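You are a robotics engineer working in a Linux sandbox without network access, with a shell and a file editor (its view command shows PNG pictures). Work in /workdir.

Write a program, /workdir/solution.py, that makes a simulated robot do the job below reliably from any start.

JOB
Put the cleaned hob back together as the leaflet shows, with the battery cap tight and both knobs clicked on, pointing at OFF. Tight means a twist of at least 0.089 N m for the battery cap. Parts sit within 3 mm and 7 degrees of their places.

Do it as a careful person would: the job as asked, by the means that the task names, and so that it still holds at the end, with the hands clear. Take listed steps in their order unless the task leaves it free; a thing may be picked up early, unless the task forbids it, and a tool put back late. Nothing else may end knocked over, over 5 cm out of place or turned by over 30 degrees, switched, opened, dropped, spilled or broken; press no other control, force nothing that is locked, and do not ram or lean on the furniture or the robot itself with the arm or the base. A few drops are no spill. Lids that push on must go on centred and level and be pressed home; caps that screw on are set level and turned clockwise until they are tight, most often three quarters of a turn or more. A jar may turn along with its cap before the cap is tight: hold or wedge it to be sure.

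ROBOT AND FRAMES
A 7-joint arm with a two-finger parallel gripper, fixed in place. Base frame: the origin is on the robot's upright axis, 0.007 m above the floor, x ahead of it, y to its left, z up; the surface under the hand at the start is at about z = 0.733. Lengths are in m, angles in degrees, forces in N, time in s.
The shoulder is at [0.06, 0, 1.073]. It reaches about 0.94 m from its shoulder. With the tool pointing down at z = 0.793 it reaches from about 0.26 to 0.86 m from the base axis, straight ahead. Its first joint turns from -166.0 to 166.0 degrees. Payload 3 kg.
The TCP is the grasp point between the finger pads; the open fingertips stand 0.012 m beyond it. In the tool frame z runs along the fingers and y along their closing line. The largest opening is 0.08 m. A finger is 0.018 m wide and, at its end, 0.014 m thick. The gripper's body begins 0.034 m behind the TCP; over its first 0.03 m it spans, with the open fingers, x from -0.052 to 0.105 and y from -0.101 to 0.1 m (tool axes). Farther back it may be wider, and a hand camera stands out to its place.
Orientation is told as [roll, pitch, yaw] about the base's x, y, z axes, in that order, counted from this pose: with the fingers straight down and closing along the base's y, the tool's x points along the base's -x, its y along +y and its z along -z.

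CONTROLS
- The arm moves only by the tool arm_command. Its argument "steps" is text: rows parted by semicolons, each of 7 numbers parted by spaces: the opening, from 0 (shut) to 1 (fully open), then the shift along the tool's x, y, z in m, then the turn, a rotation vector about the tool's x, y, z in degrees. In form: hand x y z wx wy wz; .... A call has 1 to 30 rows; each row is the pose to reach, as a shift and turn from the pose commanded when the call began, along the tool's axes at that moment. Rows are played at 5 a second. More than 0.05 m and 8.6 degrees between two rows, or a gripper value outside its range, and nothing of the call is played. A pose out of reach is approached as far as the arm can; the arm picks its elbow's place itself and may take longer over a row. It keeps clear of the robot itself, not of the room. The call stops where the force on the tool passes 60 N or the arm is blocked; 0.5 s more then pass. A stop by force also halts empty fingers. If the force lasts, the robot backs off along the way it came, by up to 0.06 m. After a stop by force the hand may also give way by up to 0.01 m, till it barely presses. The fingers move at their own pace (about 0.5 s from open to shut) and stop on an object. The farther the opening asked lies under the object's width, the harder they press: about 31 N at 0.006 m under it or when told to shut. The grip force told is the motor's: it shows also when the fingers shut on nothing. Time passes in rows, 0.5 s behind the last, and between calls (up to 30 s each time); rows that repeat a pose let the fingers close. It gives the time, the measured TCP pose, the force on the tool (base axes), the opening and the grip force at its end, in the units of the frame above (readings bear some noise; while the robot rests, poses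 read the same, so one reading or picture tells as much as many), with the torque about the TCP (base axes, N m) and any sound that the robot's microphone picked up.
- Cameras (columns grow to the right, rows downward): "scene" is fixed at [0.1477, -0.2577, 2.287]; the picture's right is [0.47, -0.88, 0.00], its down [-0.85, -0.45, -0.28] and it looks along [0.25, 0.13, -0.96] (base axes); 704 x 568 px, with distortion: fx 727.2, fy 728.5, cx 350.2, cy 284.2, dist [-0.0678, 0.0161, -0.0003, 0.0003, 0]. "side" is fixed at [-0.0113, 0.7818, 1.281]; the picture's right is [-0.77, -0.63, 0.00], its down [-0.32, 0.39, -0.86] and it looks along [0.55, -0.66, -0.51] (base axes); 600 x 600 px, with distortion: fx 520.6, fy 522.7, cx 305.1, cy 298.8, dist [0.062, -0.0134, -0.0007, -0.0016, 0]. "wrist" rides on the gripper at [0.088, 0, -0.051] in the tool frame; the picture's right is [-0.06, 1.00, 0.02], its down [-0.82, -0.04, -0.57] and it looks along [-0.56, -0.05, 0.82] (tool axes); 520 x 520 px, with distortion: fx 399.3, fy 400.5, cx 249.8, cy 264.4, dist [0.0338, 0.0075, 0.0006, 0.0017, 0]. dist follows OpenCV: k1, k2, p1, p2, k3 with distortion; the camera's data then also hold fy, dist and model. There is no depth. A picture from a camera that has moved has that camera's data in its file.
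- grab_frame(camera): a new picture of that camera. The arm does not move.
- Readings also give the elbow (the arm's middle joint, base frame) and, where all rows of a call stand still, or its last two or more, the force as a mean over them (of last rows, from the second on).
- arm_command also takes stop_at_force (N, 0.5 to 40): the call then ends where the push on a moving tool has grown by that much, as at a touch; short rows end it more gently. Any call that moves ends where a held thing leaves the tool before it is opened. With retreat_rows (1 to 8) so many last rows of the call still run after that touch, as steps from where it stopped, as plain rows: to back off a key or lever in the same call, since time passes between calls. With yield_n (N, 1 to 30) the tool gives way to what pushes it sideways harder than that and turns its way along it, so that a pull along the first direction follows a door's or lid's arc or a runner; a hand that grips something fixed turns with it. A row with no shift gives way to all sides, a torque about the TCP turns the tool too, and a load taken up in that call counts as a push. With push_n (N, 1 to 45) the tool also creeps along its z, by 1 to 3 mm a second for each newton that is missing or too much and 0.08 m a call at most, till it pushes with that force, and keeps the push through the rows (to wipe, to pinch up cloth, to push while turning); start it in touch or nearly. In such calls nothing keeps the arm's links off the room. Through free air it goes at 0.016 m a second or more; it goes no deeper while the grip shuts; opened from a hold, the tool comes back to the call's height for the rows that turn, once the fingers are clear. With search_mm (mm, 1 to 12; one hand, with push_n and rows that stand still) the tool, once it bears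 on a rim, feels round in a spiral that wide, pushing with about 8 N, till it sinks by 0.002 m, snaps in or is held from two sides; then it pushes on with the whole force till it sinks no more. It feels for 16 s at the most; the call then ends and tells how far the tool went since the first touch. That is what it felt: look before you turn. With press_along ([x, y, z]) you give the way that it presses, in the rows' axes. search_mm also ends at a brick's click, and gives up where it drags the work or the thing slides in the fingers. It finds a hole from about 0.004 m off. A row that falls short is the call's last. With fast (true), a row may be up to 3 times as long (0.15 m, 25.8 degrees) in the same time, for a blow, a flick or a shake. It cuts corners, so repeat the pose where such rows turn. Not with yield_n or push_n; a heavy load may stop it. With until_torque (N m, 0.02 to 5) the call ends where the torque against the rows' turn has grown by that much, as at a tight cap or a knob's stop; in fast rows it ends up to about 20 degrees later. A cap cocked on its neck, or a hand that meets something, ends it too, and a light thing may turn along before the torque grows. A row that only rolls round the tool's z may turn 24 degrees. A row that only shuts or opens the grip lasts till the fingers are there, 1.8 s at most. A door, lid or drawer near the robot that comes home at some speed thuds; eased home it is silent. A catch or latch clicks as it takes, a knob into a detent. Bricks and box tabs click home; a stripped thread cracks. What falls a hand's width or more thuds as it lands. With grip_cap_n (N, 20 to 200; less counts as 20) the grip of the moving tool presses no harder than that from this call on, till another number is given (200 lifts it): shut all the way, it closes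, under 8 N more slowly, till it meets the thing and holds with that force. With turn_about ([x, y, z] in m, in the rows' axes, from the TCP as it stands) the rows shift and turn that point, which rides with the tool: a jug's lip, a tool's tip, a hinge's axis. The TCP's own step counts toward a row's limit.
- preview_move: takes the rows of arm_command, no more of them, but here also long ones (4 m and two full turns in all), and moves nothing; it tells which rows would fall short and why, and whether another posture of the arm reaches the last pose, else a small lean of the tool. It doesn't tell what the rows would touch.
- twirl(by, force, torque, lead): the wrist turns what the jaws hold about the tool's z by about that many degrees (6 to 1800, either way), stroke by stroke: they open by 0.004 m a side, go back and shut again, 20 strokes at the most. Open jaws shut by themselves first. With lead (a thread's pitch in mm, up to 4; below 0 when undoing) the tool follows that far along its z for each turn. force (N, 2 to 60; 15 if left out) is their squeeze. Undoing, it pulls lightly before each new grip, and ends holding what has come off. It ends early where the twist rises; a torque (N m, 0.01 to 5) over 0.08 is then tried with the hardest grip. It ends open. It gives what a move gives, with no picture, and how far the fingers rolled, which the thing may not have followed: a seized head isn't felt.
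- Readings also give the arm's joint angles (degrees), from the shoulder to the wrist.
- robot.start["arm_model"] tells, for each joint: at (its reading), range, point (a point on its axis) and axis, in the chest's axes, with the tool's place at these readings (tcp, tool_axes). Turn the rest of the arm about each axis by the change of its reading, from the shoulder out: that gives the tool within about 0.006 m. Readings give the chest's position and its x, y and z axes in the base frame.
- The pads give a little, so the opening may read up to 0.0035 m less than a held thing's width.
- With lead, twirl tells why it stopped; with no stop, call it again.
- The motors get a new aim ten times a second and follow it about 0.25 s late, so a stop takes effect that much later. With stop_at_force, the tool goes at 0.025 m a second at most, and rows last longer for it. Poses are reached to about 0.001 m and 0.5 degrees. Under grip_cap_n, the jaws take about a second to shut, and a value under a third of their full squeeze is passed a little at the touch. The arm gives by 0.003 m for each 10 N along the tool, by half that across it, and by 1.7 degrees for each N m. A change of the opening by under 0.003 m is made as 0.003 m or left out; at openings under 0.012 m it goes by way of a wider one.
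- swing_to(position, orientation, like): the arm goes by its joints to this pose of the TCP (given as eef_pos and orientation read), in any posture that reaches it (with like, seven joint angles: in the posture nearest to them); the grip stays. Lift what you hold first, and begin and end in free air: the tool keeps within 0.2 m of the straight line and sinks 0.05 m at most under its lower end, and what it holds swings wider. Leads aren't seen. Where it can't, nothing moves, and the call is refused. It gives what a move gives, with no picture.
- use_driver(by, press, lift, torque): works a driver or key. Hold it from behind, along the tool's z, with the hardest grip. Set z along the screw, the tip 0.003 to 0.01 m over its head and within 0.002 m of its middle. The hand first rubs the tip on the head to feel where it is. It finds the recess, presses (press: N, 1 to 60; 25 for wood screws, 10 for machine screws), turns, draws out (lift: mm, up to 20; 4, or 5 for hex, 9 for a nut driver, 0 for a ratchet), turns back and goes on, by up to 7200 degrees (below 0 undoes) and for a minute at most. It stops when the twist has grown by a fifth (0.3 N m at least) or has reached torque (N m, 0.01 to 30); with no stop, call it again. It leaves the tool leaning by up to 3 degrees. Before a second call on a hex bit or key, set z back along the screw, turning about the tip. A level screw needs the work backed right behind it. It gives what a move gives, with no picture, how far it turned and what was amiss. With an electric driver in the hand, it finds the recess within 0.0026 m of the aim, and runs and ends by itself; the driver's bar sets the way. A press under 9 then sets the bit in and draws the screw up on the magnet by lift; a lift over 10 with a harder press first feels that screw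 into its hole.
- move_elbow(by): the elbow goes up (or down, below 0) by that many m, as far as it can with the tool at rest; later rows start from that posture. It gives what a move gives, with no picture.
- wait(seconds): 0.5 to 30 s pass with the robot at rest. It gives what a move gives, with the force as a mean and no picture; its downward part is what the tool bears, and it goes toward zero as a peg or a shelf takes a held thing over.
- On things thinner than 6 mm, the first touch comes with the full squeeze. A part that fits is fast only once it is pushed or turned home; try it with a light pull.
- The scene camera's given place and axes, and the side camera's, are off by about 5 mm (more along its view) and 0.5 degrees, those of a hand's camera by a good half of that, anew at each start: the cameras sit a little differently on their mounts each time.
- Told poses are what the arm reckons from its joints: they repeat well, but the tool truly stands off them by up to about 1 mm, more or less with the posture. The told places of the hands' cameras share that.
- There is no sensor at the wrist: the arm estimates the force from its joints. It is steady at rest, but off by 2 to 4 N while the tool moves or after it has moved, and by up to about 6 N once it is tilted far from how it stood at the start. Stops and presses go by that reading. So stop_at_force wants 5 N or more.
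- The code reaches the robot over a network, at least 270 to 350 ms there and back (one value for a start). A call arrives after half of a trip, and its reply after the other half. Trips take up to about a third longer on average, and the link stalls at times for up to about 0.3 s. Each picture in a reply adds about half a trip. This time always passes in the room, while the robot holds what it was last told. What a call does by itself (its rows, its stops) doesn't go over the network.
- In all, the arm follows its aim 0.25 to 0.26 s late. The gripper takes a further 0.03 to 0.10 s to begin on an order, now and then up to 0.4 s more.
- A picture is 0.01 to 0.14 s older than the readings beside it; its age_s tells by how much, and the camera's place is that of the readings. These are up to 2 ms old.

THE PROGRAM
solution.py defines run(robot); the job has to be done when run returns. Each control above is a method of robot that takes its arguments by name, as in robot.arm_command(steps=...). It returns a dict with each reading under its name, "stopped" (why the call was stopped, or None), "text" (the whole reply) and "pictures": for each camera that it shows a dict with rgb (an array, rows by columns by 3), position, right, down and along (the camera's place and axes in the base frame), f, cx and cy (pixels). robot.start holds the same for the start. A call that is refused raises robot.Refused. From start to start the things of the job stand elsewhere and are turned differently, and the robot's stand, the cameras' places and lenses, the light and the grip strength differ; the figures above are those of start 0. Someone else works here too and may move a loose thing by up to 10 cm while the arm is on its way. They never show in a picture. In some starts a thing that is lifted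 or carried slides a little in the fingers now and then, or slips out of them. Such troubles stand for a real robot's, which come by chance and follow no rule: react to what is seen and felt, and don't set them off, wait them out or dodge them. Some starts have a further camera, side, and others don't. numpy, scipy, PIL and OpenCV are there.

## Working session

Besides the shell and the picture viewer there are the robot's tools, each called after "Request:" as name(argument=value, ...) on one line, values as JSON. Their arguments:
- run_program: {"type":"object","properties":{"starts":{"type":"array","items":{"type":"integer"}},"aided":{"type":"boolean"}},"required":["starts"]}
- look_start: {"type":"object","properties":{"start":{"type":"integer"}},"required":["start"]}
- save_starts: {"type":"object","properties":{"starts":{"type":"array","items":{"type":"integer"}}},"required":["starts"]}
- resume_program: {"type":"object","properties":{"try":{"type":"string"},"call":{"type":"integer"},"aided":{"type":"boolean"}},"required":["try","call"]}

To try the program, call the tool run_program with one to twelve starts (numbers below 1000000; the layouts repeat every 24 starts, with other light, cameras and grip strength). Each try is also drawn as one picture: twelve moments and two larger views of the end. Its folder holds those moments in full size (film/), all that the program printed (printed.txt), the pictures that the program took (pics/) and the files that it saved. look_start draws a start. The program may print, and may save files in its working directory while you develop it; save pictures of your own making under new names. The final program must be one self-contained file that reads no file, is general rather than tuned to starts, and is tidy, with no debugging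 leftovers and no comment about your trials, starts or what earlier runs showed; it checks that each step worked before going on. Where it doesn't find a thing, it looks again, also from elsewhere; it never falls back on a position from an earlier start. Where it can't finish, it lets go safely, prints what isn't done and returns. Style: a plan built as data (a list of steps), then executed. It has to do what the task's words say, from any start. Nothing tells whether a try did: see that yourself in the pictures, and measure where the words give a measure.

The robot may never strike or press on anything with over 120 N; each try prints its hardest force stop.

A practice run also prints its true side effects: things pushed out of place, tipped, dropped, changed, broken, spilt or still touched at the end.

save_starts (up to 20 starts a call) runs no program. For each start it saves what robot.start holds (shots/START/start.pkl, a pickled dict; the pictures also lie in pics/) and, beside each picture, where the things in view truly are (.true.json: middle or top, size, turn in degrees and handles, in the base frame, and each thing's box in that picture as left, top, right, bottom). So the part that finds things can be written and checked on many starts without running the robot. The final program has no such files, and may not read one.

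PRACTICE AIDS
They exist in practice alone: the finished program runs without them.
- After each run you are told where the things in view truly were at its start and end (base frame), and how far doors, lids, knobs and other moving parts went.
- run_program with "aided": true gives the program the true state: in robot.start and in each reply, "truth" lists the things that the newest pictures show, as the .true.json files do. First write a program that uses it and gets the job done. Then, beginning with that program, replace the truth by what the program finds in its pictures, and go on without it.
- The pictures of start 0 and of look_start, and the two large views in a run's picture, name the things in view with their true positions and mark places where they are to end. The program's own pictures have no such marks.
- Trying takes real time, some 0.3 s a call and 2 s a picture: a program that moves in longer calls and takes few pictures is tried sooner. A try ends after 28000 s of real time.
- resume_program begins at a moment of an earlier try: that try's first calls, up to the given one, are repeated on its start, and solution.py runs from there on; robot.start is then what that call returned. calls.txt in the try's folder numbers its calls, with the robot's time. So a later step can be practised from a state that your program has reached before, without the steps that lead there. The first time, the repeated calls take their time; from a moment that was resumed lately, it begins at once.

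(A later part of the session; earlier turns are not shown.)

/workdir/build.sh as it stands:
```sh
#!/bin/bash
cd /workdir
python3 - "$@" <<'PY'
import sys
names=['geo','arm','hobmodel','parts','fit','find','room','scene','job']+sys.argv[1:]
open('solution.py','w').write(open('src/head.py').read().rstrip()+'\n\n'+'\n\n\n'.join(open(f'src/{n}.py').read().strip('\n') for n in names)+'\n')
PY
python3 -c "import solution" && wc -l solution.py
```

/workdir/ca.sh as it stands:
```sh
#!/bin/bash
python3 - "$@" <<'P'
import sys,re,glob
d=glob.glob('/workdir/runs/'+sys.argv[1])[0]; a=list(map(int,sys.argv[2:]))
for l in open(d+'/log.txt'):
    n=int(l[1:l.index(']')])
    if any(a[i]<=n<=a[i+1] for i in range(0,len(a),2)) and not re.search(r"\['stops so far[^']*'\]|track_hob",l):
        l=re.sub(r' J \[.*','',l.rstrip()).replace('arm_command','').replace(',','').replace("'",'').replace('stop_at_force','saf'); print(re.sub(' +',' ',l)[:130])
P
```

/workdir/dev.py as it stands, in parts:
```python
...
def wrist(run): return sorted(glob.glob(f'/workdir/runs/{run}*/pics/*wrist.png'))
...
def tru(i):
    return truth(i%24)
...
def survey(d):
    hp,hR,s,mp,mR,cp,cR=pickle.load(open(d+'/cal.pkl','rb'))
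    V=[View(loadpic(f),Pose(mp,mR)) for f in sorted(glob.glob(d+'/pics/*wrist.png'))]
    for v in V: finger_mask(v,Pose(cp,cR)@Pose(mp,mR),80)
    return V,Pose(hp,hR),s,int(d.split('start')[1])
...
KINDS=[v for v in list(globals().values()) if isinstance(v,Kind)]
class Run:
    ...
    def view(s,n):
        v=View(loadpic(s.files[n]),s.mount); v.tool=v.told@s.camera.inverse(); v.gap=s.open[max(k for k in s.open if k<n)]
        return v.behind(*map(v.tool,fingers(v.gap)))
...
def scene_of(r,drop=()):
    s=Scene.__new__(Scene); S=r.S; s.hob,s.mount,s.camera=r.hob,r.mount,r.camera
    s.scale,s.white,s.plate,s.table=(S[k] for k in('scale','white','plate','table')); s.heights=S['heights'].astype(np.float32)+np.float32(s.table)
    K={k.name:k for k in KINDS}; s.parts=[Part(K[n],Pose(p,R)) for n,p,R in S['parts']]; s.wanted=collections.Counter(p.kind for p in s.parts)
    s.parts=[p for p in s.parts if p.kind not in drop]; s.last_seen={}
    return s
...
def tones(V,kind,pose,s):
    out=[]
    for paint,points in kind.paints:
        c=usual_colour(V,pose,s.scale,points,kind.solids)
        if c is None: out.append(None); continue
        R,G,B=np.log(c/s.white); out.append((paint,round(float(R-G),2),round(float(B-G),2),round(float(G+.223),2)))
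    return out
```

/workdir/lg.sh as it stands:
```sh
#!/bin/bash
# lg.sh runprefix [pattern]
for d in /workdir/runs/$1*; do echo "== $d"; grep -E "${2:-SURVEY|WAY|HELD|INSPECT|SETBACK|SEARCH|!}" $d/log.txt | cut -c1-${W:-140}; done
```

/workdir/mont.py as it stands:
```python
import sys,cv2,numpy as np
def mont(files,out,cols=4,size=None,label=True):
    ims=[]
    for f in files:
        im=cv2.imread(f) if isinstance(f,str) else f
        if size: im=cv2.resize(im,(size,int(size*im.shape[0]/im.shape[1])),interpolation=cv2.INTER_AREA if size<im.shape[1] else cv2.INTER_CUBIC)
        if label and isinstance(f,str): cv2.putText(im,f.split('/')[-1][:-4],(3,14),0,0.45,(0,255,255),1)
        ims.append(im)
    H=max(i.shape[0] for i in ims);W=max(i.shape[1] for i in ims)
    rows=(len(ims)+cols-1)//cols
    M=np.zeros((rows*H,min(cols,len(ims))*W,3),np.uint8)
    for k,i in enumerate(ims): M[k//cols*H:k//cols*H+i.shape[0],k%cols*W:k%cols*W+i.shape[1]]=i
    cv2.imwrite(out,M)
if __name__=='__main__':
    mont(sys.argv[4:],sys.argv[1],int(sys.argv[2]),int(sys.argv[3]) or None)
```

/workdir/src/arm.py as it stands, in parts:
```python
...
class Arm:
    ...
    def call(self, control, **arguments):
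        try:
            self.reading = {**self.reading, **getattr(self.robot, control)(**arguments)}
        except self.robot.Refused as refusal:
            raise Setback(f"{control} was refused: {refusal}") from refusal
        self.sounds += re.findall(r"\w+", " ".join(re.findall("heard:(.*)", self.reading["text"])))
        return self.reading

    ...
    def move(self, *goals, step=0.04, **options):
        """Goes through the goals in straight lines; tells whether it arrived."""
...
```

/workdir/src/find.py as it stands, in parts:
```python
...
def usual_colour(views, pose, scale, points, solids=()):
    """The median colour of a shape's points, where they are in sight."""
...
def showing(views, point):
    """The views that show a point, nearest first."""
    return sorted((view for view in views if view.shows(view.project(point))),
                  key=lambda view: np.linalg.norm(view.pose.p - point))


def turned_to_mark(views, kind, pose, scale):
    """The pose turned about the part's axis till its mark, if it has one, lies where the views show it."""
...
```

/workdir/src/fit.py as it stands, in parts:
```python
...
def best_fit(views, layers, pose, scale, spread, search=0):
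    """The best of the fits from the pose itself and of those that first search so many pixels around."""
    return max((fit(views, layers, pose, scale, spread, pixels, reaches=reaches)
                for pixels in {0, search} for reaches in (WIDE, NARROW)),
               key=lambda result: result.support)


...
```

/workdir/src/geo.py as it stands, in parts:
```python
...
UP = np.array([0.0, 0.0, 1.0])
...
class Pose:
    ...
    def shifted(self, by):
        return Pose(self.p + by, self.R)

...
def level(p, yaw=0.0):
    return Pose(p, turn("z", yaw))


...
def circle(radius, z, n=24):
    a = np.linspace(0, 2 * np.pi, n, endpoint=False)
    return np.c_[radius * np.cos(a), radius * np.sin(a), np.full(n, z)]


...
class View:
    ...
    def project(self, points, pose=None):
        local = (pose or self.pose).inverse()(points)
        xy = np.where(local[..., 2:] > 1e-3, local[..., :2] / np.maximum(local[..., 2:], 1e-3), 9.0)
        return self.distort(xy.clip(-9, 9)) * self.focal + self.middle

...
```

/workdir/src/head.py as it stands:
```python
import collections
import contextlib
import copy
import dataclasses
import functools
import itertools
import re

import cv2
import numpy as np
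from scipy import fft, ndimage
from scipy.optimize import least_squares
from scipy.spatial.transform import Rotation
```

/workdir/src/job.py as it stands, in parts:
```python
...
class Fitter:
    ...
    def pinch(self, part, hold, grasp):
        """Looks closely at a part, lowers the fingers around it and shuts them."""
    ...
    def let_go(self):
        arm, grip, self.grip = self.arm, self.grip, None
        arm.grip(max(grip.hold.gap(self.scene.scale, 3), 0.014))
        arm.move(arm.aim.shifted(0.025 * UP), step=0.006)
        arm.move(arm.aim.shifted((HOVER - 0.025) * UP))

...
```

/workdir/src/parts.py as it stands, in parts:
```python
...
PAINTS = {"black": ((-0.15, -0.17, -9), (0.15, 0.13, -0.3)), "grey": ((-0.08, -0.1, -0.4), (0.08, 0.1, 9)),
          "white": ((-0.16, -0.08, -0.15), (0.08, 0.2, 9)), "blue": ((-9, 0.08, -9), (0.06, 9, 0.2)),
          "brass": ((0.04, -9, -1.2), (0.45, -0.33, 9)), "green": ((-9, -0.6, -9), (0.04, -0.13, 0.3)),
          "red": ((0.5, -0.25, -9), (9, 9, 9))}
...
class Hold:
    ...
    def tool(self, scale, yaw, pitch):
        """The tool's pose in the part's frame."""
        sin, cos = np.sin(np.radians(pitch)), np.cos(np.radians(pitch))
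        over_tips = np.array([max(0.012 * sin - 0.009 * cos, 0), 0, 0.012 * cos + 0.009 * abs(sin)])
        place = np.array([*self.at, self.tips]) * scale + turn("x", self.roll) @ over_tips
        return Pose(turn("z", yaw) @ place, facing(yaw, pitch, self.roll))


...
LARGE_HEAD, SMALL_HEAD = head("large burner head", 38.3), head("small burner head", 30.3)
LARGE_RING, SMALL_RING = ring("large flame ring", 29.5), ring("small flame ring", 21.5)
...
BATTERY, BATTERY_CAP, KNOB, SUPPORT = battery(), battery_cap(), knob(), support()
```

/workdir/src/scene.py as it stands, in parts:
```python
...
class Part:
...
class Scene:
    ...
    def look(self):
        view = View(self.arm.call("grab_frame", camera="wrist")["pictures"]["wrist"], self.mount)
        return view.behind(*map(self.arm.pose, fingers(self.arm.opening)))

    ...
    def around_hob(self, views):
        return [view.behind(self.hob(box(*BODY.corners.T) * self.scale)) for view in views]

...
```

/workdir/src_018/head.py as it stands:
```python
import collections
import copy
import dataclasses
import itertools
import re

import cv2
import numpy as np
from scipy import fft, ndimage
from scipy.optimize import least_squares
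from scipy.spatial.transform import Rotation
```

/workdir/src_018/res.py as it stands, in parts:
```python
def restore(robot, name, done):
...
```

```bash
cd /workdir && cat >> dev.py <<'E'
TN={'battery':'spark battery','knob':'gas knob'}
def survey_views(r):
    n=int(re.search(r'\[(\d+)\] SURVEY',open(r.d+'/log.txt').read())[1])
    V=[r.view(i) for i in sorted(i for i in r.files if i<=n)[-24:]]
    return V[:6]+V[11:]
E
cat > t10.py <<'E'
from dev import *
import sys
R=collections.defaultdict(list)
for d in sorted(glob.glob('runs/0*/survey.pkl')):
    name=d.split('/')[1]
    if name<'015': continue
    try: r=Run(name); V=survey_views(r)
    except Exception as e: print(name,e); continue
    s=scene_of(r); V=s.around_hob(V); i=int(name.split('start')[1])
    for k in KINDS:
        for t in [t for t in tru(i) if t['name']==TN.get(k.name,k.name)]:
            pose=level([*t['centre'][:2],s.table],t['yaw']); W=showing(V,pose.p)[:4]
            if not W: print(name,k.name,'no views'); continue
            pose=turned_to_mark(W,k,pose,s.scale)
            f=best_fit(W,k.layers,pose,s.scale,[2,2,0,0,0,5*bool(k.period)],6)
            g=usual_colour(W,pose,s.scale,circle(k.radius+12,0),k.solids)
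            for j,(paint,points) in enumerate(k.paints):
                c=usual_colour(W,pose,s.scale,points,k.solids)
                a,b,e=np.log(c/s.white); tone=np.array([a-b,e-b,np.log(c[1]/g[1])]); R[k.name,j,paint].append([*tone,b])
                if not((tone>PAINTS[paint][0]).all() and (tone<PAINTS[paint][1]).all()): print(name,k.name,paint,tone.round(2),len(W))
            R[k.name,9,'sup'].append([f.support,len(W),0,0])
            if f.support<.62: print(name,k.name,'sup',f.support,len(W))
for k in R: print(str(k).ljust(48),np.min(R[k],0).round(2),np.max(R[k],0).round(2))
pickle.dump(dict(R),open('v/tones.pkl','wb'))
E
time python3 t10.py
```

```text
020_start126 battery cap red [ 0.94 -0.25 -0.46] 4
020_start127 small burner head grey [-0.08  0.17  0.39] 4
020_start127 small burner head grey [-0.06  0.1   0.34] 4
020_start129 battery cap red [ 0.78 -0.31 -0.67] 4
020_start130 small flame ring brass [ 0.   -0.54  0.36] 4
020_start130 battery cap red [ 0.75 -0.32 -0.48] 4
020_start132 battery cap red [ 0.7  -0.48 -0.27] 4
('wide-holed drip bowl', 0, 'blue')              [-0.09  0.14 -0.67 -1.18] [-0.04  0.3  -0.11 -0.46]
('wide-holed drip bowl', 1, 'blue')              [-0.22  0.22 -1.31 -1.81] [-0.1   0.49 -0.95 -1.2 ]
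('wide-holed drip bowl', 9, 'sup')               [0.69 4.   0.   0.  ] [0.84 4.   0.   0.  ]
('narrow-holed drip bowl', 0, 'blue')            [-0.14  0.13 -0.72 -1.21] [-0.06  0.38 -0.21 -0.43]
('narrow-holed drip bowl', 1, 'blue')            [-0.25  0.21 -1.28 -1.69] [-0.1   0.5  -1.02 -1.08]
('narrow-holed drip bowl', 9, 'sup')             [0.66 4.   0.   0.  ] [0.89 4.   0.   0.  ]
('large burner head', 0, 'grey')                 [-0.08 -0.03  0.21 -0.28] [-0.    0.05  0.56  0.38]
('large burner head', 1, 'grey')                 [-0.05 -0.04  0.04 -0.42] [0.   0.05 0.47 0.32]
('large burner head', 9, 'sup')                  [0.79 4.   0.   0.  ] [0.91 4.   0.   0.  ]
('small burner head', 0, 'grey')                 [-0.08 -0.02  0.16 -0.34] [0.01 0.17 0.6  0.38]
('small burner head', 1, 'grey')                 [-0.06 -0.04  0.04 -0.47] [0.   0.1  0.46 0.34]
('small burner head', 9, 'sup')                  [0.81 4.   0.   0.  ] [0.89 4.   0.   0.  ]
('large flame ring', 0, 'brass')                 [ 0.1  -1.08 -0.15 -0.64] [ 0.22 -0.48  0.45  0.22]
('large flame ring', 9, 'sup')                   [0.87 4.   0.   0.  ] [0.96 4.   0.   0.  ]
('small flame ring', 0, 'brass')                 [ 0.   -1.08 -0.04 -0.36] [ 0.22 -0.42  0.48  0.19]
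('small flame ring', 9, 'sup')                   [0.88 4.   0.   0.  ] [0.97 4.   0.   0.  ]
('large burner cap', 0, 'black')                 [-0.01 -0.06 -0.97 -1.32] [ 0.05  0.04 -0.56 -0.54]
('large burner cap', 1, 'black')                 [-0.03 -0.01 -0.92 -1.29] [ 0.01  0.06 -0.56 -0.5 ]
('large burner cap', 9, 'sup')                   [0.89 4.   0.   0.  ] [1. 4. 0. 0.]
('small burner cap', 0, 'black')                 [-0.01 -0.08 -0.89 -1.34] [ 0.06  0.04 -0.58 -0.59]
('small burner cap', 1, 'black')                 [-0.02 -0.01 -0.88 -1.33] [ 0.02  0.05 -0.54 -0.6 ]
('small burner cap', 9, 'sup')                   [0.99 4.   0.   0.  ] [1. 4. 0. 0.]
('battery', 0, 'green')                          [-0.24 -0.41 -0.64 -1.09] [-0.01 -0.22 -0.3  -0.24]
('battery', 1, 'white')                          [-0.07 -0.05  0.3  -0.05] [0.03 0.1  0.71 0.44]
('battery', 9, 'sup')                            [0.87 2.   0.   0.  ] [0.95 4.   0.   0.  ]
('battery cap', 0, 'red')                        [ 0.66 -0.48 -0.75 -1.26] [ 1.1   0.26 -0.27 -0.44]
('battery cap', 9, 'sup')                        [0.87 4.   0.   0.  ] [1. 4. 0. 0.]
('knob', 0, 'black')                             [-0.03 -0.08 -1.04 -1.58] [ 0.05  0.06 -0.52 -0.76]
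('knob', 1, 'white')                             [-0.08 -0.02  0.15 -0.13] [0.03 0.13 0.65 0.33]
('knob', 9, 'sup')                               [0.9 4.  0.  0. ] [0.98 4.   0.   0.  ]
('pan support', 9, 'sup')                        [0.87 2.   0.   0.  ] [1. 4. 0. 0.]
real	2m38.803s
user	2m30.216s
sys	0m0.625s
```

```bash
cd /workdir && cat > t11.py <<'E'
from dev import *
ims=[]
for name,k in (('020_start127',SMALL_HEAD),('020_start130',SMALL_RING),('020_start131',BATTERY_CAP),('020_start132',BATTERY_CAP)):
    r=Run(name); V=survey_views(r); s=scene_of(r); V=s.around_hob(V); i=int(name.split('start')[1])
    t=[t for t in tru(i) if t['name']==k.name][0]
    pose=level([*t['centre'][:2],s.table],t['yaw']); W=showing(V,pose.p)[:4]
    print(name,s.white,t['centre'])
    for v in W:
        c=v.project(pose.p); ims.append(cv2.resize(cv2.getRectSubPix(v.rgb[:,:,::-1].astype(np.uint8),(130,130),tuple(c)),None,fx=2,fy=2))
mont(ims,'v/a1.png',4,260)
E
python3 t11.py; W=200 ./lg.sh 020_start131 'SEARCH|SETBACK|battery cap' | head -40
```

```text
020_start127 [192.0446 177.7297 148.5944] [0.706, -0.498, 0.748]
020_start130 [198.4148 184.1306 161.5075] [0.678, -0.124, 0.749]
020_start131 [170.2809 162.5125 149.1777] [0.259, 0.585, 0.762]
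020_start132 [192.0807 177.3204 163.956 ] [0.774, -0.101, 0.761]
== /workdir/runs/020_start131
[52] SURVEY [437.6 100.5 819.6] -91.27 1.0028 [ 3.8 -2.8  3.5] missing ['battery cap'] cpu 46
[138] SEARCH search_near small burner head [([661.0, -354.0, 749.0], 0)] cpu 10
[138] SETBACK in pinch the small burner head is no longer where it was
[288] SEARCH search_seat battery cap [] cpu 2
[336] SEARCH search_near battery cap [] cpu 15
[336] SEARCH search_all battery cap [] cpu 171
[336] SETBACK in seat the battery cap is not in sight
[348] SEARCH search_seat battery cap [] cpu 1
[387] SEARCH search_all battery cap [([260.0, 585.0, 749.0], 0)] cpu 1
[387] WAY battery cap [259.8 584.8 749.4] cost 11 width 30 lean 0>0 twist 39->43 slack 180 cpu 1.0 [   0.  -108.     7.8]
[400] HELD battery cap [ 0.4  0.1 -0.9] [0. 0. 0.]
[419] SEARCH search_near battery cap [] cpu 38
[419] INSPECT battery cap False [ 0.3 -0.5  0.2] [ 0.   0.  -0.1]
[419] SETBACK in seat the battery cap doesn't sit right
[431] SEARCH search_seat battery cap [] cpu 2
[479] SEARCH search_near battery cap [([398.0, 515.0, 773.0], 179)] cpu 5
[479] SEARCH search_all battery cap [([398.0, 515.0, 773.0], 179)] cpu 86
[479] WAY none battery cap [398.1 514.7 772.9] 179
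[489] SEARCH search_near battery cap [([398.0, 515.0, 773.0], 174)] cpu 4
[489] SETBACK in carry the hand can't get at the battery cap
[491] WAY none battery cap [398.2 514.8 773.1] 174
[501] SEARCH search_near battery cap [] cpu 15
[501] SETBACK in carry the hand can't get at the battery cap
[513] SEARCH search_seat battery cap [] cpu 2
[561] SEARCH search_near battery cap [] cpu 16
[571] SEARCH search_near battery cap [] cpu 16
[581] SEARCH search_near battery cap [([398.0, 515.0, 773.0], 175)] cpu 4
[581] SEARCH search_all battery cap [([398.0, 515.0, 773.0], 175)] cpu 58
[581] WAY none battery cap [398.1 514.8 772.7] 175
[591] SEARCH search_near battery cap [([398.0, 515.0, 773.0], 179)] cpu 3
[591] SETBACK in carry the hand can't get at the battery cap
[593] WAY none battery cap [398.1 514.7 773. ] 179
[603] SEARCH search_near battery cap [] cpu 16
[603] SETBACK in carry the hand can't get at the battery cap
[615] SEARCH search_seat battery cap [] cpu 2
[663] SEARCH search_near battery cap [([398.0, 515.0, 773.0], 179)] cpu 4
[663] SEARCH search_all battery cap [([398.0, 515.0, 773.0], 179)] cpu 11
[663] WAY none battery cap [398.1 514.8 772.9] 179
[673] SEARCH search_near battery cap [] cpu 15
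```

View /workdir/v/a1.png

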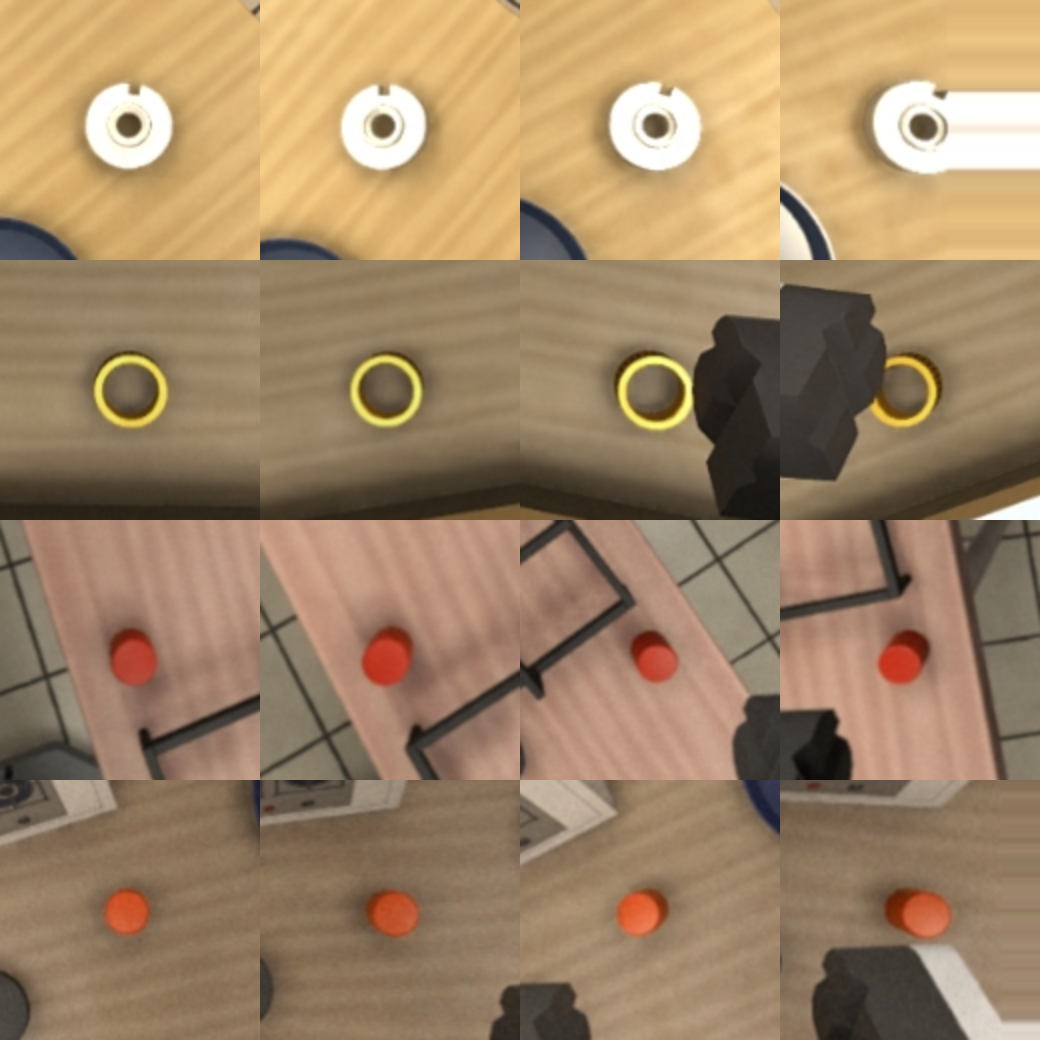

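```bash
cd /workdir && ./ca.sh 020_start131 387 412; W=200 ./lg.sh 020_start130 'SEARCH|SETBACK|battery cap|force' | head -50
```

```text
[387] SEARCH search_all battery cap [([260.0 585.0 749.0] 0)] cpu 1
[387] WAY battery cap [259.8 584.8 749.4] cost 11 width 30 lean 0>0 twist 39->43 slack 180 cpu 1.0 [ 0. -108. 7.8]
[388] . swing_to 832.4 [0.2602 0.5842 1.1104] [0.1 0.0 110.0] F [0.8 0.0 -0.1] M -0.05 o 0.0799
[389] . 835.2 [0.2603 0.5853 0.8537] [0.1 0.0 110.0] F [-0.5 -1.6 0.4] M -0.04 o 0.0799
[390] fit measure 1 search 20 d [-0.4 -0.5 0. ] [0. 0. 0.] sup 1.00/1.00 n 93
[391] . 837.2 [0.2603 0.5853 0.854] [0.1 0.0 110.0] F [-0.5 -1.6 0.5] M -0.05 o 0.0401
[392] . {saf: 9} 840.0 [0.2597 0.5844 0.8047] [0.1 0.0 110.0] F [0.5 -0.8 -1.0] M 0.08 o 0.0401
[393] fit measure 2 search 0 d [-0.2 0.6 -1. ] [0. 0. 0.] sup 1.00/1.00 n 186
[394] . 842.0 [0.2586 0.585 0.7915] [-0.3 -0.1 110.0] F [1.1 -0.4 1.3] M -0.01 o 0.0401
[395] . {saf: 7} 845.8 [0.2593 0.5854 0.764] [-0.3 -0.1 110.0] F [0.2 0.2 -0.1] M 0.15 o 0.0401
[396] . 847.2 [0.2592 0.5853 0.7641] [-0.3 -0.1 110.0] F [0.1 -0.3 -0.3] M 0.14 o 0.0296
[397] . 848.5 [0.2591 0.585 0.7832] [-0.3 0.0 110.0] F [0.1 -0.3 0.2] M 0.01 o 0.0296
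[398] . 854.7 [0.3778 0.2009 0.8697] [-0.3 0.1 74.3] F [1.4 -0.2 0.7] M 0.04 o 0.0296
[399] . 856.9 [0.3299 0.1029 0.895] [-0.4 -0.1 63.8] F [-0.3 -0.3 -0.3] M 0.01 o 0.0296
[400] fit follow 1 search 0 d [ 0.4 0.1 -0.9] [0. 0. 0.] sup 0.98/0.98 n 44
[400] fit follow 1 search 45 d [ 0.7 0. -1. ] [0. 0. 0.] sup 0.95/0.95 n 44
[400] fit follow 1 search 45 d [-0.1 0.1 -0.7] [ 0. -1.4 0. ] sup 0.98/0.98 n 44
[400] HELD battery cap [ 0.4 0.1 -0.9] [0. 0. 0.]
[401] . 859.4 [0.3294 0.1032 0.8579] [-0.4 -0.2 63.7] F [0.0 -1.4 0.7] M 0.12 o 0.0296
[402] . {saf: 7} 861.7 [0.3292 0.103 0.8428] [-0.4 -0.1 63.7] F [0.9 0.5 0.1] M 0.17 o 0.0296
[403] . 863.3 [0.3292 0.1033 0.8431] [-0.4 -0.2 63.7] F [0.8 1.0 -0.3] M 0.15 o 0.0364
[404] . 865.1 [0.3289 0.103 0.8675] [-0.4 -0.2 63.7] F [0.8 0.0 -0.4] M -0.06 o 0.0364
[405] . 866.3 [0.3288 0.1033 0.9325] [-0.5 -0.2 63.7] F [1.3 -0.4 0.3] M -0.12 o 0.0364
[406] . 867.7 [0.3288 0.103 0.9328] [-0.3 0.1 63.7] F [-0.1 -1.4 -0.2] M -0.14 o 0.0799
[408] . 872.2 [0.3472 0.098 0.9262] [0.0 0.0 138.4] F [1.2 0.4 -0.3] M 0.14 o 0.0799
[409] fit measure 2 search 20 d [ 2.5 -7.4 4.8] [ 1.1 0.5 -0. ] sup 0.27/0.34 n 188
[410] . 875.3 [0.3725 0.1068 1.1102] [-0.1 0.0 138.3] F [-0.1 0.0 0.0] M 0.06 o 0.0799
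[411] . swing_to 880.4 [0.4591 0.208 1.1104] [0.0 11.8 -69.2] F [-0.1 -0.5 -0.4] M 0.08 o 0.0799
[412] . 883.7 [0.3032 0.1274 0.9893] [0.0 12.3 -69.1] F [1.4 0.0 0.9] M 0.09 o 0.0799
== /workdir/runs/020_start130
[52] SURVEY [468.4 -56.8 814. ] -92.18 1.0023 [-3.3  3.8 -1.9] missing ['small flame ring', 'battery cap'] cpu 49
[57]    . arm_command {'stop_at_force': 9} 86.6 [0.7031, 0.2413, 0.802] [13.8, 0.1, 65.3] F [1.4, -1.8, 1.3] M 0.2 o 0.0133 J [7, 51, 14, 82, -2, 58, -46]
[60]    . arm_command {'stop_at_force': 7} 93.2 [0.7034, 0.2409, 0.7625] [14.0, -0.4, 64.8] F [2.2, -2.6, -0.8] M 0.03 o 0.0133 J [8, 55, 14, 81, -2, 55, -46]
[66]    . arm_command {'stop_at_force': 11} 110.3 [0.5608, 0.0018, 0.8584] [14.4, -0.4, 47.7] F [-2.3, 1.1, 3.1] M 0.05 o 0.0019 J [-13, 17, 10, 129, 9, 45, -57]
[67]    . arm_command {'stop_at_force': 11} 114.0 [0.563, -0.0012, 0.8338] [14.6, -0.5, 47.5] F [0.5, -2.0, 6.0] M -0.03 o 0.0028 J [-13, 21, 10, 129, 9, 42, -58]
[80]    . arm_command {'stop_at_force': 9} 144.3 [0.595, -0.4707, 0.8019] [14.0, 0.0, -14.9] F [0.0, -0.4, 2.9] M 0.24 o 0.0139 J [-50, 53, 8, 77, 7, 57, -34]
[83]    . arm_command {'stop_at_force': 7} 151.2 [0.5946, -0.4709, 0.7628] [14.0, 0.1, -14.9] F [-0.7, -0.7, 1.2] M 0.04 o 0.0139 J [-50, 58, 8, 75, 7, 55, -34]
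[89]    . arm_command {'stop_at_force': 11} 168.4 [0.5214, -0.2316, 0.8617] [14.5, 0.3, 13.5] F [2.7, -1.6, 4.8] M 0.24 o 0.0028 J [-46, 19, 17, 127, 7, 45, -48]
[90]    . arm_command {'stop_at_force': 11} 172.0 [0.5228, -0.2332, 0.8385] [14.7, -0.1, 13.6] F [-2.1, -3.6, 9.6] M 0.05 o 0.004 J [-46, 22, 16, 126, 7, 42, -49]
[94]    . arm_command {'stop_at_force': 11} 183.6 [0.5219, -0.2323, 0.863] [14.4, 0.3, 13.6] F [-0.7, -2.3, 2.7] M -0.13 o 0.0025 J [-48, 19, 18, 126, 6, 45, -48]
[95]    . arm_command {'stop_at_force': 11} 187.3 [0.5225, -0.2339, 0.8392] [14.4, -0.1, 14.0] F [0.9, -1.1, 4.1] M 0.14 o 0.004 J [-47, 22, 18, 126, 5, 42, -48]
[102] SETBACK in seat the narrow-holed drip bowl doesn't sit right
[110]    . arm_command {'stop_at_force': 9} 220.0 [0.5218, -0.2347, 0.8763] [14.9, -4.0, 17.9] F [1.1, -3.4, 2.1] M 0.24 o 0.0136 J [-32, 16, 2, 127, 17, 46, -61]
[113]    . arm_command {'stop_at_force': 7} 226.8 [0.522, -0.2345, 0.8344] [15.4, -4.2, 17.9] F [0.1, -2.5, 0.6] M 0.13 o 0.0136 J [-32, 22, 2, 127, 19, 42, -64]
[119]    . arm_command {'stop_at_force': 11} 242.3 [0.5307, -0.2262, 0.8584] [14.6, 0.0, 18.3] F [-0.2, 0.6, 4.5] M 0.06 o 0.0028 J [-30, 20, 1, 125, 13, 47, -56]
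[120]    . arm_command {'stop_at_force': 11} 246.0 [0.5315, -0.2284, 0.8335] [14.9, -0.3, 18.5] F [1.7, -0.7, 5.5] M 0.23 o 0.004 J [-30, 23, 2, 124, 14, 44, -58]
[133]    . arm_command {'stop_at_force': 9} 276.2 [0.6435, -0.5555, 0.796] [-0.2, -9.9, -7.6] F [0.5, -1.0, 1.7] M 0.11 o 0.0558 J [-47, 66, 4, 57, 3, 49, -40]
[136]    . arm_command {'stop_at_force': 7} 281.3 [0.6436, -0.5551, 0.7732] [-0.3, -9.9, -7.6] F [1.1, -1.9, 1.2] M 0.14 o 0.0558 J [-47, 69, 4, 55, 3, 48, -40]
[143]    . arm_command {'stop_at_force': 7} 302.5 [0.513, 0.0474, 0.8487] [0.0, -9.8, 37.9] F [0.0, -1.1, 3.3] M -0.04 o 0.0459 J [-21, 10, 26, 151, 6, 12, -39]
[156]    . arm_command {'stop_at_force': 9} 333.2 [0.6159, 0.5452, 0.7958] [-0.2, -0.1, 105.9] F [1.6, -2.1, 0.7] M 0.12 o 0.071 J [43, 64, 2, 58, -2, 58, -61]
[168] SEARCH search_near small burner head [([525.0, 552.0, 744.0], 0)] cpu 11
[168] SETBACK in pinch the small burner head is no longer where it was
[176]    . arm_command {'stop_at_force': 9} 407.7 [0.5254, 0.552, 0.7943] [0.1, 0.1, 105.9] F [1.6, -0.1, 2.2] M 0.15 o 0.071 J [48, 52, 2, 82, -2, 47, -55]
[179]    . arm_command {'stop_at_force': 7} 414.2 [0.5244, 0.5525, 0.7586] [0.1, 0.1, 106.4] F [-0.6, 1.0, 1.9] M 0.06 o 0.071 J [48, 56, 2, 80, -2, 44, -55]
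[186]    . arm_command {'stop_at_force': 7} 434.6 [0.505, -0.1633, 0.8347] [0.1, -0.1, 22.8] F [1.0, 0.6, 3.3] M 0.0 o 0.0601 J [9, 16, -27, 142, 17, 25, -56]
[199]    . arm_command {'stop_at_force': 9} 464.6 [0.6997, -0.2841, 0.7873] [0.1, 0.0, 20.1] F [1.6, -0.6, 3.0] M 0.12 o 0.0691 J [-24, 48, 0, 89, 0, 43, -44]
[202]    . arm_command {'stop_at_force': 7} 470.1 [0.6991, -0.2839, 0.7595] [0.1, 0.0, 20.1] F [0.5, -2.7, 3.6] M 0.15 o 0.0691 J [-24, 52, 0, 88, 0, 41, -44]
[209]    . arm_command {'stop_at_force': 7} 486.8 [0.5135, 0.0478, 0.8494] [0.0, -0.1, 48.0] F [-2.0, -0.7, 4.3] M 0.29 o 0.0573 J [-6, 10, 12, 146, -4, 25, -39]
[226] SEARCH search_seat small flame ring [] cpu 2
[274] SEARCH search_near small flame ring [([680.0, -125.0, 744.0], 0)] cpu 8
[274] SEARCH search_all small flame ring [([680.0, -125.0, 744.0], 0)] cpu 22
[280]    . arm_command {'stop_at_force': 9} 681.1 [0.6792, -0.1251, 0.7876] [0.0, 0.1, 159.1] F [1.2, 1.2, 2.7] M 0.04 o 0.053 J [-14, 39, 3, 108, -3, 34, -168]
[283]    . arm_command {'stop_at_force': 7} 687.3 [0.6797, -0.125, 0.7587] [0.0, 0.0, 159.1] F [0.5, -1.5, 1.0] M 0.03 o 0.053 J [-14, 42, 3, 106, -4, 31, -168]
[290]    . arm_command {'stop_at_force': 7} 707.4 [0.5046, -0.164, 0.8485] [0.0, 0.1, 22.6] F [1.6, -0.2, 0.7] M 0.22 o 0.0415 J [4, 13, -22, 142, 11, 26, -50]
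[290]   ! ['stopped in row 6: the force on the tool changed by as much as was aske'] 
[303]    . arm_command {'stop_at_force': 9} 741.9 [0.728, 0.0459, 0.7904] [-0.1, -0.1, 40.1] F [-1.7, -1.1, 1.8] M 0.05 o 0.0698 J [4, 43, 0, 98, 0, 38, -36]
[306]    . arm_command {'stop_at_force': 7} 748.1 [0.7277, 0.0465, 0.7591] [-0.1, -0.1, 40.1] F [1.7, -2.2, 0.6] M 0.14 o 0.0698 J [4, 47, 0, 97, 0, 36, -36]
[312]    . arm_command {'stop_at_force': 7} 764.5 [0.5133, 0.0472, 0.8589] [0.1, -0.1, 52.7] F [2.2, 0.3, 0.4] M 0.25 o 0.0583 J [3, 8, 3, 146, -1, 26, -46]
[325]    . arm_command {'stop_at_force': 9} 800.0 [0.833, -0.3904, 0.7933] [0.3, 30.0, 155.2] F [0.8, -2.2, 1.7] M 0.29 o 0.0539 J [-23, 73, -7, 52, 13, 25, -188]
[328]    . arm_command {'stop_at_force': 7} 806.5 [0.8325, -0.3895, 0.7613] [0.3, 30.0, 155.1] F [0.1, -2.9, 2.0] M 0.16 o 0.0539 J [-23, 79, -6, 47, 12, 25, -188]
[335]    . arm_command {'stop_at_force': 7} 828.1 [0.5042, -0.1632, 0.8621] [0.6, 29.9, 18.1] F [1.3, 1.6, -0.1] M 0.21 o 0.0425 J [41, 36, -57, 123, 15, 63, -46]
[349]    . arm_command {'stop_at_force': 9} 866.4 [0.2996, -0.4207, 0.8244] [0.1, 0.1, -20.1] F [1.2, -1.9, 0.0] M 0.17 o 0.0295 J [-61, 17, 1, 140, -1, 23, -40]
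[352]    . arm_command {'stop_at_force': 7} 873.7 [0.2993, -0.4208, 0.7826] [0.1, 0.2, -20.1] F [0.5, -1.0, -0.6] M 0.06 o 0.0295 J [-61, 23, 0, 139, -1, 18, -40]
[359]    . arm_command {'stop_at_force': 7} 896.3 [0.3609, -0.0531, 0.8398] [0.0, 0.2, 37.8] F [0.2, -1.7, 1.0] M 0.01 o 0.0139 J [-29, -8, 22, 173, 11, 15, -55]
[376] SEARCH search_seat battery cap [] cpu 2
[415] SEARCH search_all battery cap [] cpu 129
[415] SETBACK in seat the battery cap is not in sight
[426] SEARCH search_seat battery cap [] cpu 2
[465] SEARCH search_all battery cap [] cpu 130
```

```bash
cd /workdir && cat > show.py <<'E'
import sys,glob,cv2,numpy as np
from mont import mont
d=glob.glob('/workdir/runs/'+sys.argv[1])[0]
n=[int(l.split()[0]) for l in open(d+'/calls.txt') if 'grab_frame' in l]
files=dict(zip(n,sorted(glob.glob(d+'/pics/*wrist.png'),key=lambda f:int(f.split('/')[-1].split('_')[0]))[1:]))
a=list(map(int,sys.argv[2:])); ims=[]
for k in files:
    if any(a[i]<=k<=a[i+1] for i in range(0,len(a),2)):
        im=cv2.imread(files[k]); cv2.putText(im,str(k),(5,30),0,1,(0,255,0),2); ims.append(im)
mont(ims,'/workdir/v/show.png',min(4,len(ims)),380 if len(ims)>2 else 520)
E
python3 show.py 020_start131 400 415; W=200 ./lg.sh 020_start130 'SEARCH|SETBACK|battery cap|!' | sed -n 12,40p
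```

```text
[415] SETBACK in seat the battery cap is not in sight
[426] SEARCH search_seat battery cap [] cpu 2
[465] SEARCH search_all battery cap [] cpu 130
[465] SETBACK in seat the battery cap is not in sight
[476] SEARCH search_seat battery cap [] cpu 2
[515] SEARCH search_all battery cap [] cpu 127
[515] SETBACK in seat the battery cap is not in sight
[526] SEARCH search_seat battery cap [] cpu 2
[565] SEARCH search_all battery cap [] cpu 127
[565] SETBACK in seat the battery cap is not in sight
[576] SEARCH search_seat battery cap [] cpu 2
[615] SEARCH search_all battery cap [] cpu 125
[615] SETBACK in seat the battery cap is not in sight
[626] SEARCH search_seat battery cap [] cpu 1
[665] SEARCH search_all battery cap [] cpu 118
[665] SETBACK in seat the battery cap is not in sight
[676] SEARCH search_seat battery cap [] cpu 1
[715] SEARCH search_all battery cap [] cpu 112
[715] SETBACK in seat the battery cap is not in sight
[726] SEARCH search_seat battery cap [] cpu 2
[765] SEARCH search_all battery cap [([525.0, 366.0, 744.0], 0)] cpu 1
[765] WAY battery cap [524.7 366.2 743.9] cost 12 width 30 lean 0>0 twist 147->43 slack 204 cpu 1.1 [   0.  -108.     7.8]
[778] HELD battery cap [ 0.7 -0.3 -1. ] [0. 0. 0.]
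[780]   ! ['stopped in row 9: the force on the tool passed its limit at 81 N (the '] 
[797] SEARCH search_near battery cap [] cpu 38
[797] INSPECT battery cap False [-1.9 -1.4 -0.1] [ 0.   0.  -0.4]
[797] SETBACK in seat the battery cap doesn't sit right
[809] SEARCH search_seat battery cap [] cpu 2
[848] SEARCH search_all battery cap [] cpu 164
```

View /workdir/v/show.png

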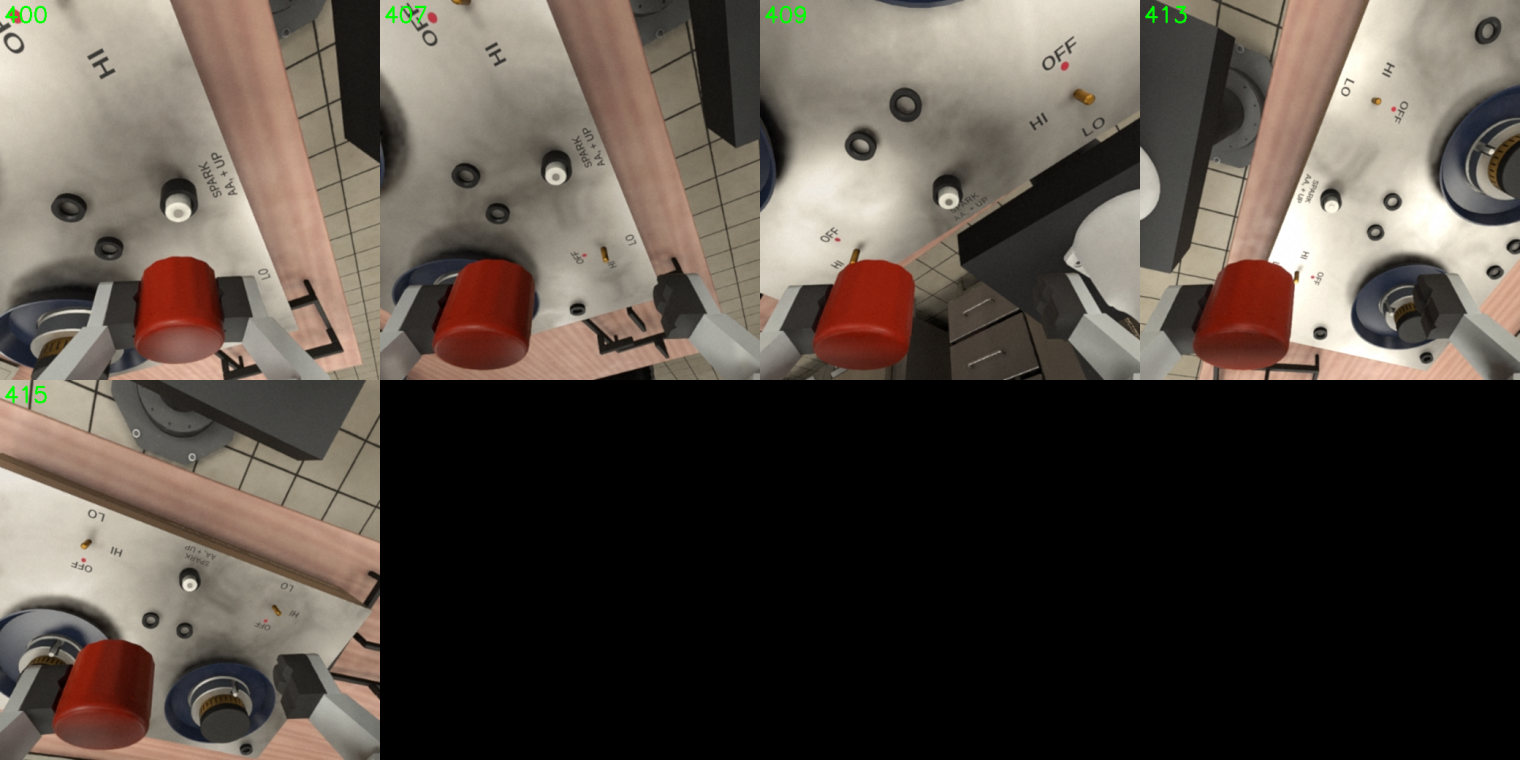

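```bash
cd /workdir && grep -E '^\[(77[5-9]|78[0-7])\]' runs/020_start130/log.txt | cut -c1-220; python3 show.py 020_start130 778 791
```

```text
[775]    . arm_command  1915.4 [0.5242, 0.3648, 0.7786] [0.1, 0.0, -175.0] F [0.0, -1.0, 0.5] M -0.13 o 0.0288 J [36, 35, 2, 117, -2, 28, -145]
[776]    . arm_command  1923.7 [0.7196, 0.0394, 0.861] [0.2, 0.0, 75.3] F [-0.2, 0.0, 0.2] M 0.01 o 0.0288 J [24, 37, -23, 101, 19, 46, -84]
[777]    . arm_command  1929.0 [0.3608, -0.0522, 0.8884] [0.1, 0.1, 33.0] F [-1.0, -1.0, 0.3] M -0.05 o 0.0288 J [19, -24, -37, 172, -28, 31, -24]
[778]   fit follow 1 search 0 d [ 0.3 -0.3 -0.8] [0. 0. 0.] sup 0.85/0.85 n 40
[778]   fit follow 1 search 45 d [ 0.7 -0.3 -1. ] [0. 0. 0.] sup 0.98/0.98 n 41
[778]   fit follow 1 search 45 d [ 0.1 -0.3 -0.7] [ 0.  -1.4  0. ] sup 0.97/0.97 n 40
[778] HELD battery cap [ 0.7 -0.3 -1. ] [0. 0. 0.]
[778]   fit track_hob 1 search 0 d [-0.1  0.1  0.1] [ 0.  0. -0.] sup 0.96/0.96 n 128
[779]    . arm_command  1933.0 [0.3611, -0.0521, 0.8519] [0.1, 0.1, 33.1] F [0.2, 0.6, 0.2] M 0.17 o 0.0288 J [22, -13, -40, 172, -25, 20, -26]
[780]    . arm_command {'stop_at_force': 7} 1936.3 [0.3603, -0.0521, 0.8345] [-0.3, 0.0, 32.6] F [-3.6, -0.6, 0.7] M 0.12 o 0.0288 J [25, -8, -41, 172, -22, 14, -28]
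[780]   ! ['stopped in row 9: the force on the tool passed its limit at 81 N (the '] 
[781]    . arm_command  1938.0 [0.36, -0.0517, 0.8346] [-0.2, 0.0, 32.5] F [-4.5, -0.1, 4.3] M 0.06 o 0.0353 J [25, -8, -41, 172, -21, 14, -28]
[782]    . arm_command  1940.1 [0.3607, -0.0525, 0.8594] [0.1, 0.0, 32.5] F [-0.5, 0.7, -1.9] M -0.02 o 0.036 J [21, -15, -39, 172, -26, 22, -25]
[783]    . arm_command  1941.6 [0.3603, -0.0517, 0.924] [0.0, 0.0, 32.6] F [-0.6, 0.2, 1.7] M 0.13 o 0.036 J [17, -32, -33, 171, -27, 40, -24]
[784]    . arm_command  1943.3 [0.3605, -0.052, 0.9244] [0.1, 0.0, 32.5] F [-0.3, -0.2, 1.6] M 0.14 o 0.08 J [17, -32, -33, 171, -27, 40, -24]
[786]    . arm_command  1948.8 [0.3673, -0.0842, 0.916] [0.2, -0.1, 107.5] F [0.4, 0.1, -0.8] M -0.07 o 0.08 J [28, -34, -52, 167, -41, 43, -94]
[787]   fit track_hob 2 search 0 d [ 1.3 -1.2  0.3] [0.  0.  0.4] sup 0.78/0.72 n 498
[787]   fit measure 2 search 20 d [-3.2  0.6 -1.8] [ 0.1 -1.2 -0. ] sup 0.24/0.23 n 180
```

View /workdir/v/show.png

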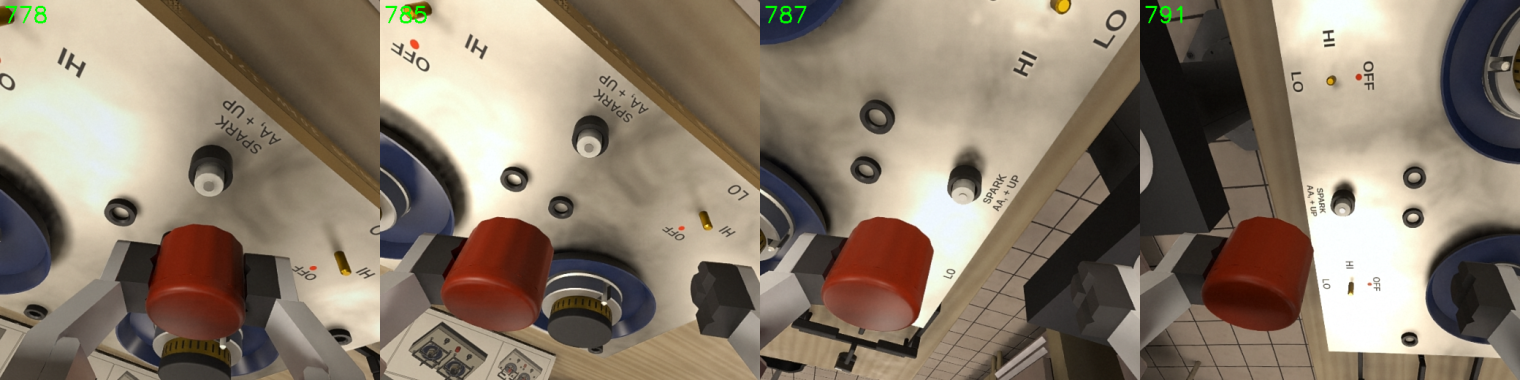

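```bash
cd /workdir && cat src/x2.py; cat > src/x3.py <<'E'
def run(robot):
    f = restore(robot, '020_start131', 10); s, arm = f.scene, f.arm
    part = Part(BATTERY_CAP, level([0.2598, 0.5848, s.table])); s.parts.append(part)
    hold = BATTERY_CAP.holds[0]
    for yaw in (110, 115, 120, 125):
        f.pinch(part, hold, hold.tool(s.scale, yaw, 0))
        low = arm.aim
        s.look()
        arm.move(low.shifted(0.02 * UP), step=0.007); arm.call('wait', seconds=8); arm.move(low, step=0.002, stop_at_force=7)
        f.let_go(); s.look()
E
./build.sh dbg res x3
```

```text
def topple(f, kind, angle, h):
    s, arm = f.scene, f.arm
    part = s.loose(kind)[0]
    way = f.choose(part, [(0, Pose(np.array(p) * s.scale)) for p in SPARE_PLACES])
    f.pinch(part, way.hold, way.grasp)
    room = s.room(part)
    d = ndimage.distance_transform_edt(room.widened[0] < s.table + 0.003)
    r = np.hypot(*(Room.grid.xy - SHOULDER[:2]).transpose(2, 0, 1))
    az = np.degrees(np.arctan2(Room.grid.xy[..., 1], Room.grid.xy[..., 0] - 0.06))
    known = [azimuth(p.pose.p) for p in s.parts]
    d = d * (r > 0.55) * (r < 0.68) * (az > min(known) + 6) * (az < max(known) - 6)
    spot = np.r_[Room.grid.xy[np.unravel_index(d.argmax(), d.shape)], s.table + h]
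    pitch = 180 - way.grasp.tilt
    goal = min((Pose(spot, facing(azimuth(spot) + t, pitch + angle)) for t in (90, 120, 150, 180, -90)), key=lambda t: room.overlap(room.body(t), 8))
    goal = goal.shifted(max(0, room.overlap(room.body(goal), 8) + 0.008) * UP)
    f.go(arm.aim.shifted(0.02 * UP), step=0.007)
    f.go(*room.route(arm.aim, goal, arm.opening, f.grip.hull()), step=0.03)
    _log('TOPPLE', kind.name, goal.p * 1e3, pitch + angle, d.max() * 2)
    f.let_go()
    s.lose(part, spot)


def run(robot):
    f = Fitter(robot, [step.kind for step in PLAN if step.action == "seat"])
    carry_out(f, PLAN[0])
    k = int(f.scene.hob.p[0] * 1e4) % 2
    for kind, angle, h, step in ((BATTERY, 45, 0.035, 9), (BATTERY_CAP, 68, 0.04, 10), (KNOB, 95, 0.05, 12), ((SMALL_CAP, SMALL_HEAD)[k], 112, 0.05, 0)):
        try:
            topple(f, kind, angle, h)
        except Setback as e:
            print('topple', e); f.recover()
        if step:
            print(kind.name, carry_out(f, PLAN[step]))
        else:
            part = f.scene.loose(kind)[0]
            if part.pose.tilt > FALLEN:
                way = f.choose_righting(part); f.carry(part, way); f.scene.lose(part, (f.scene.hob @ way.place).p)
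    f.scene.rise()
ATTEMPTS = 4
1764 solution.py
```

Request:
resume_program(try="020_start131", call=387)

```text
start 131: the program ran to its end; ended at 973 s after 72 calls; force stops 0; side effects: none; picture: runs/021_start131/film.png
truly, at the start (base frame, m): demonstration hob middle [0.438, 0.101, 0.798], turned -91.0 degrees; wide-holed drip bowl middle [0.667, -0.211, 0.757], turned -108.0 degrees; large burner head middle [0.692, -0.044, 0.759], turned -41.0 degrees; large flame ring middle [0.784, -0.2, 0.756], turned -116.0 degrees; large burner cap middle [0.638, 0.139, 0.757], turned -135.0 degrees; pan support middle [0.343, 0.452, 0.779], turned -85.0 degrees; narrow-holed drip bowl middle [0.587, 0.458, 0.757], turned -95.0 degrees; small burner head middle [0.725, -0.34, 0.759], turned -169.0 degrees; small flame ring middle [0.747, 0.422, 0.756], turned 99.0 degrees; small burner cap middle [0.403, 0.592, 0.757], turned 158.0 degrees; pan support middle [0.369, -0.333, 0.779], turned -170.0 degrees; spark battery middle [0.346, -0.479, 0.775], turned 10.0 degrees; gas knob middle [0.584, -0.478, 0.763], turned -154.0 degrees; gas knob middle [0.895, -0.147, 0.763], turned 126.0 degrees; battery cap middle [0.259, 0.585, 0.762], turned 105.0 degrees
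truly, at the end (base frame, m): demonstration hob middle [0.438, 0.101, 0.798], turned -91.0 degrees; wide-holed drip bowl middle [0.482, 0.204, 0.827], turned -48.0 degrees; large burner head middle [0.481, 0.205, 0.835], turned -91.0 degrees; large flame ring middle [0.482, 0.206, 0.846], turned -132.0 degrees; large burner cap middle [0.482, 0.206, 0.853], turned 135.0 degrees; pan support middle [0.343, 0.452, 0.779], turned -85.0 degrees; narrow-holed drip bowl middle [0.475, -0.006, 0.827], turned -147.0 degrees; small burner head middle [0.476, -0.005, 0.835], turned -91.0 degrees; small flame ring middle [0.477, -0.005, 0.846], turned 143.0 degrees; small burner cap middle [0.477, -0.005, 0.853], turned 97.0 degrees; pan support middle [0.369, -0.333, 0.779], turned -170.0 degrees; spark battery middle [0.33, 0.102, 0.815], turned 85.0 degrees; gas knob middle [0.584, -0.478, 0.763], turned -154.0 degrees; gas knob middle [0.895, -0.147, 0.763], turned 126.0 degrees; battery cap middle [0.262, 0.586, 0.762], turned 106.0 degrees
```

```bash
cd /workdir && head -3 runs/021_start131/calls.txt; ls runs/021_start131/pics | wc -l; python3 - <<'E'
import glob,cv2
from mont import mont
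fs=sorted(glob.glob('runs/021_start131/pics/*wrist.png'),key=lambda f:int(f.split('/')[-1].split('_')[0]))[-16:]
mont([cv2.imread(f)[260:] for k,f in enumerate(fs) if k%4>=2],'v/a1.png',4,380)
E
```

```text
1 0.2 s grab_frame
2 1.5 s arm_command
3 3.4 s swing_to
36
```

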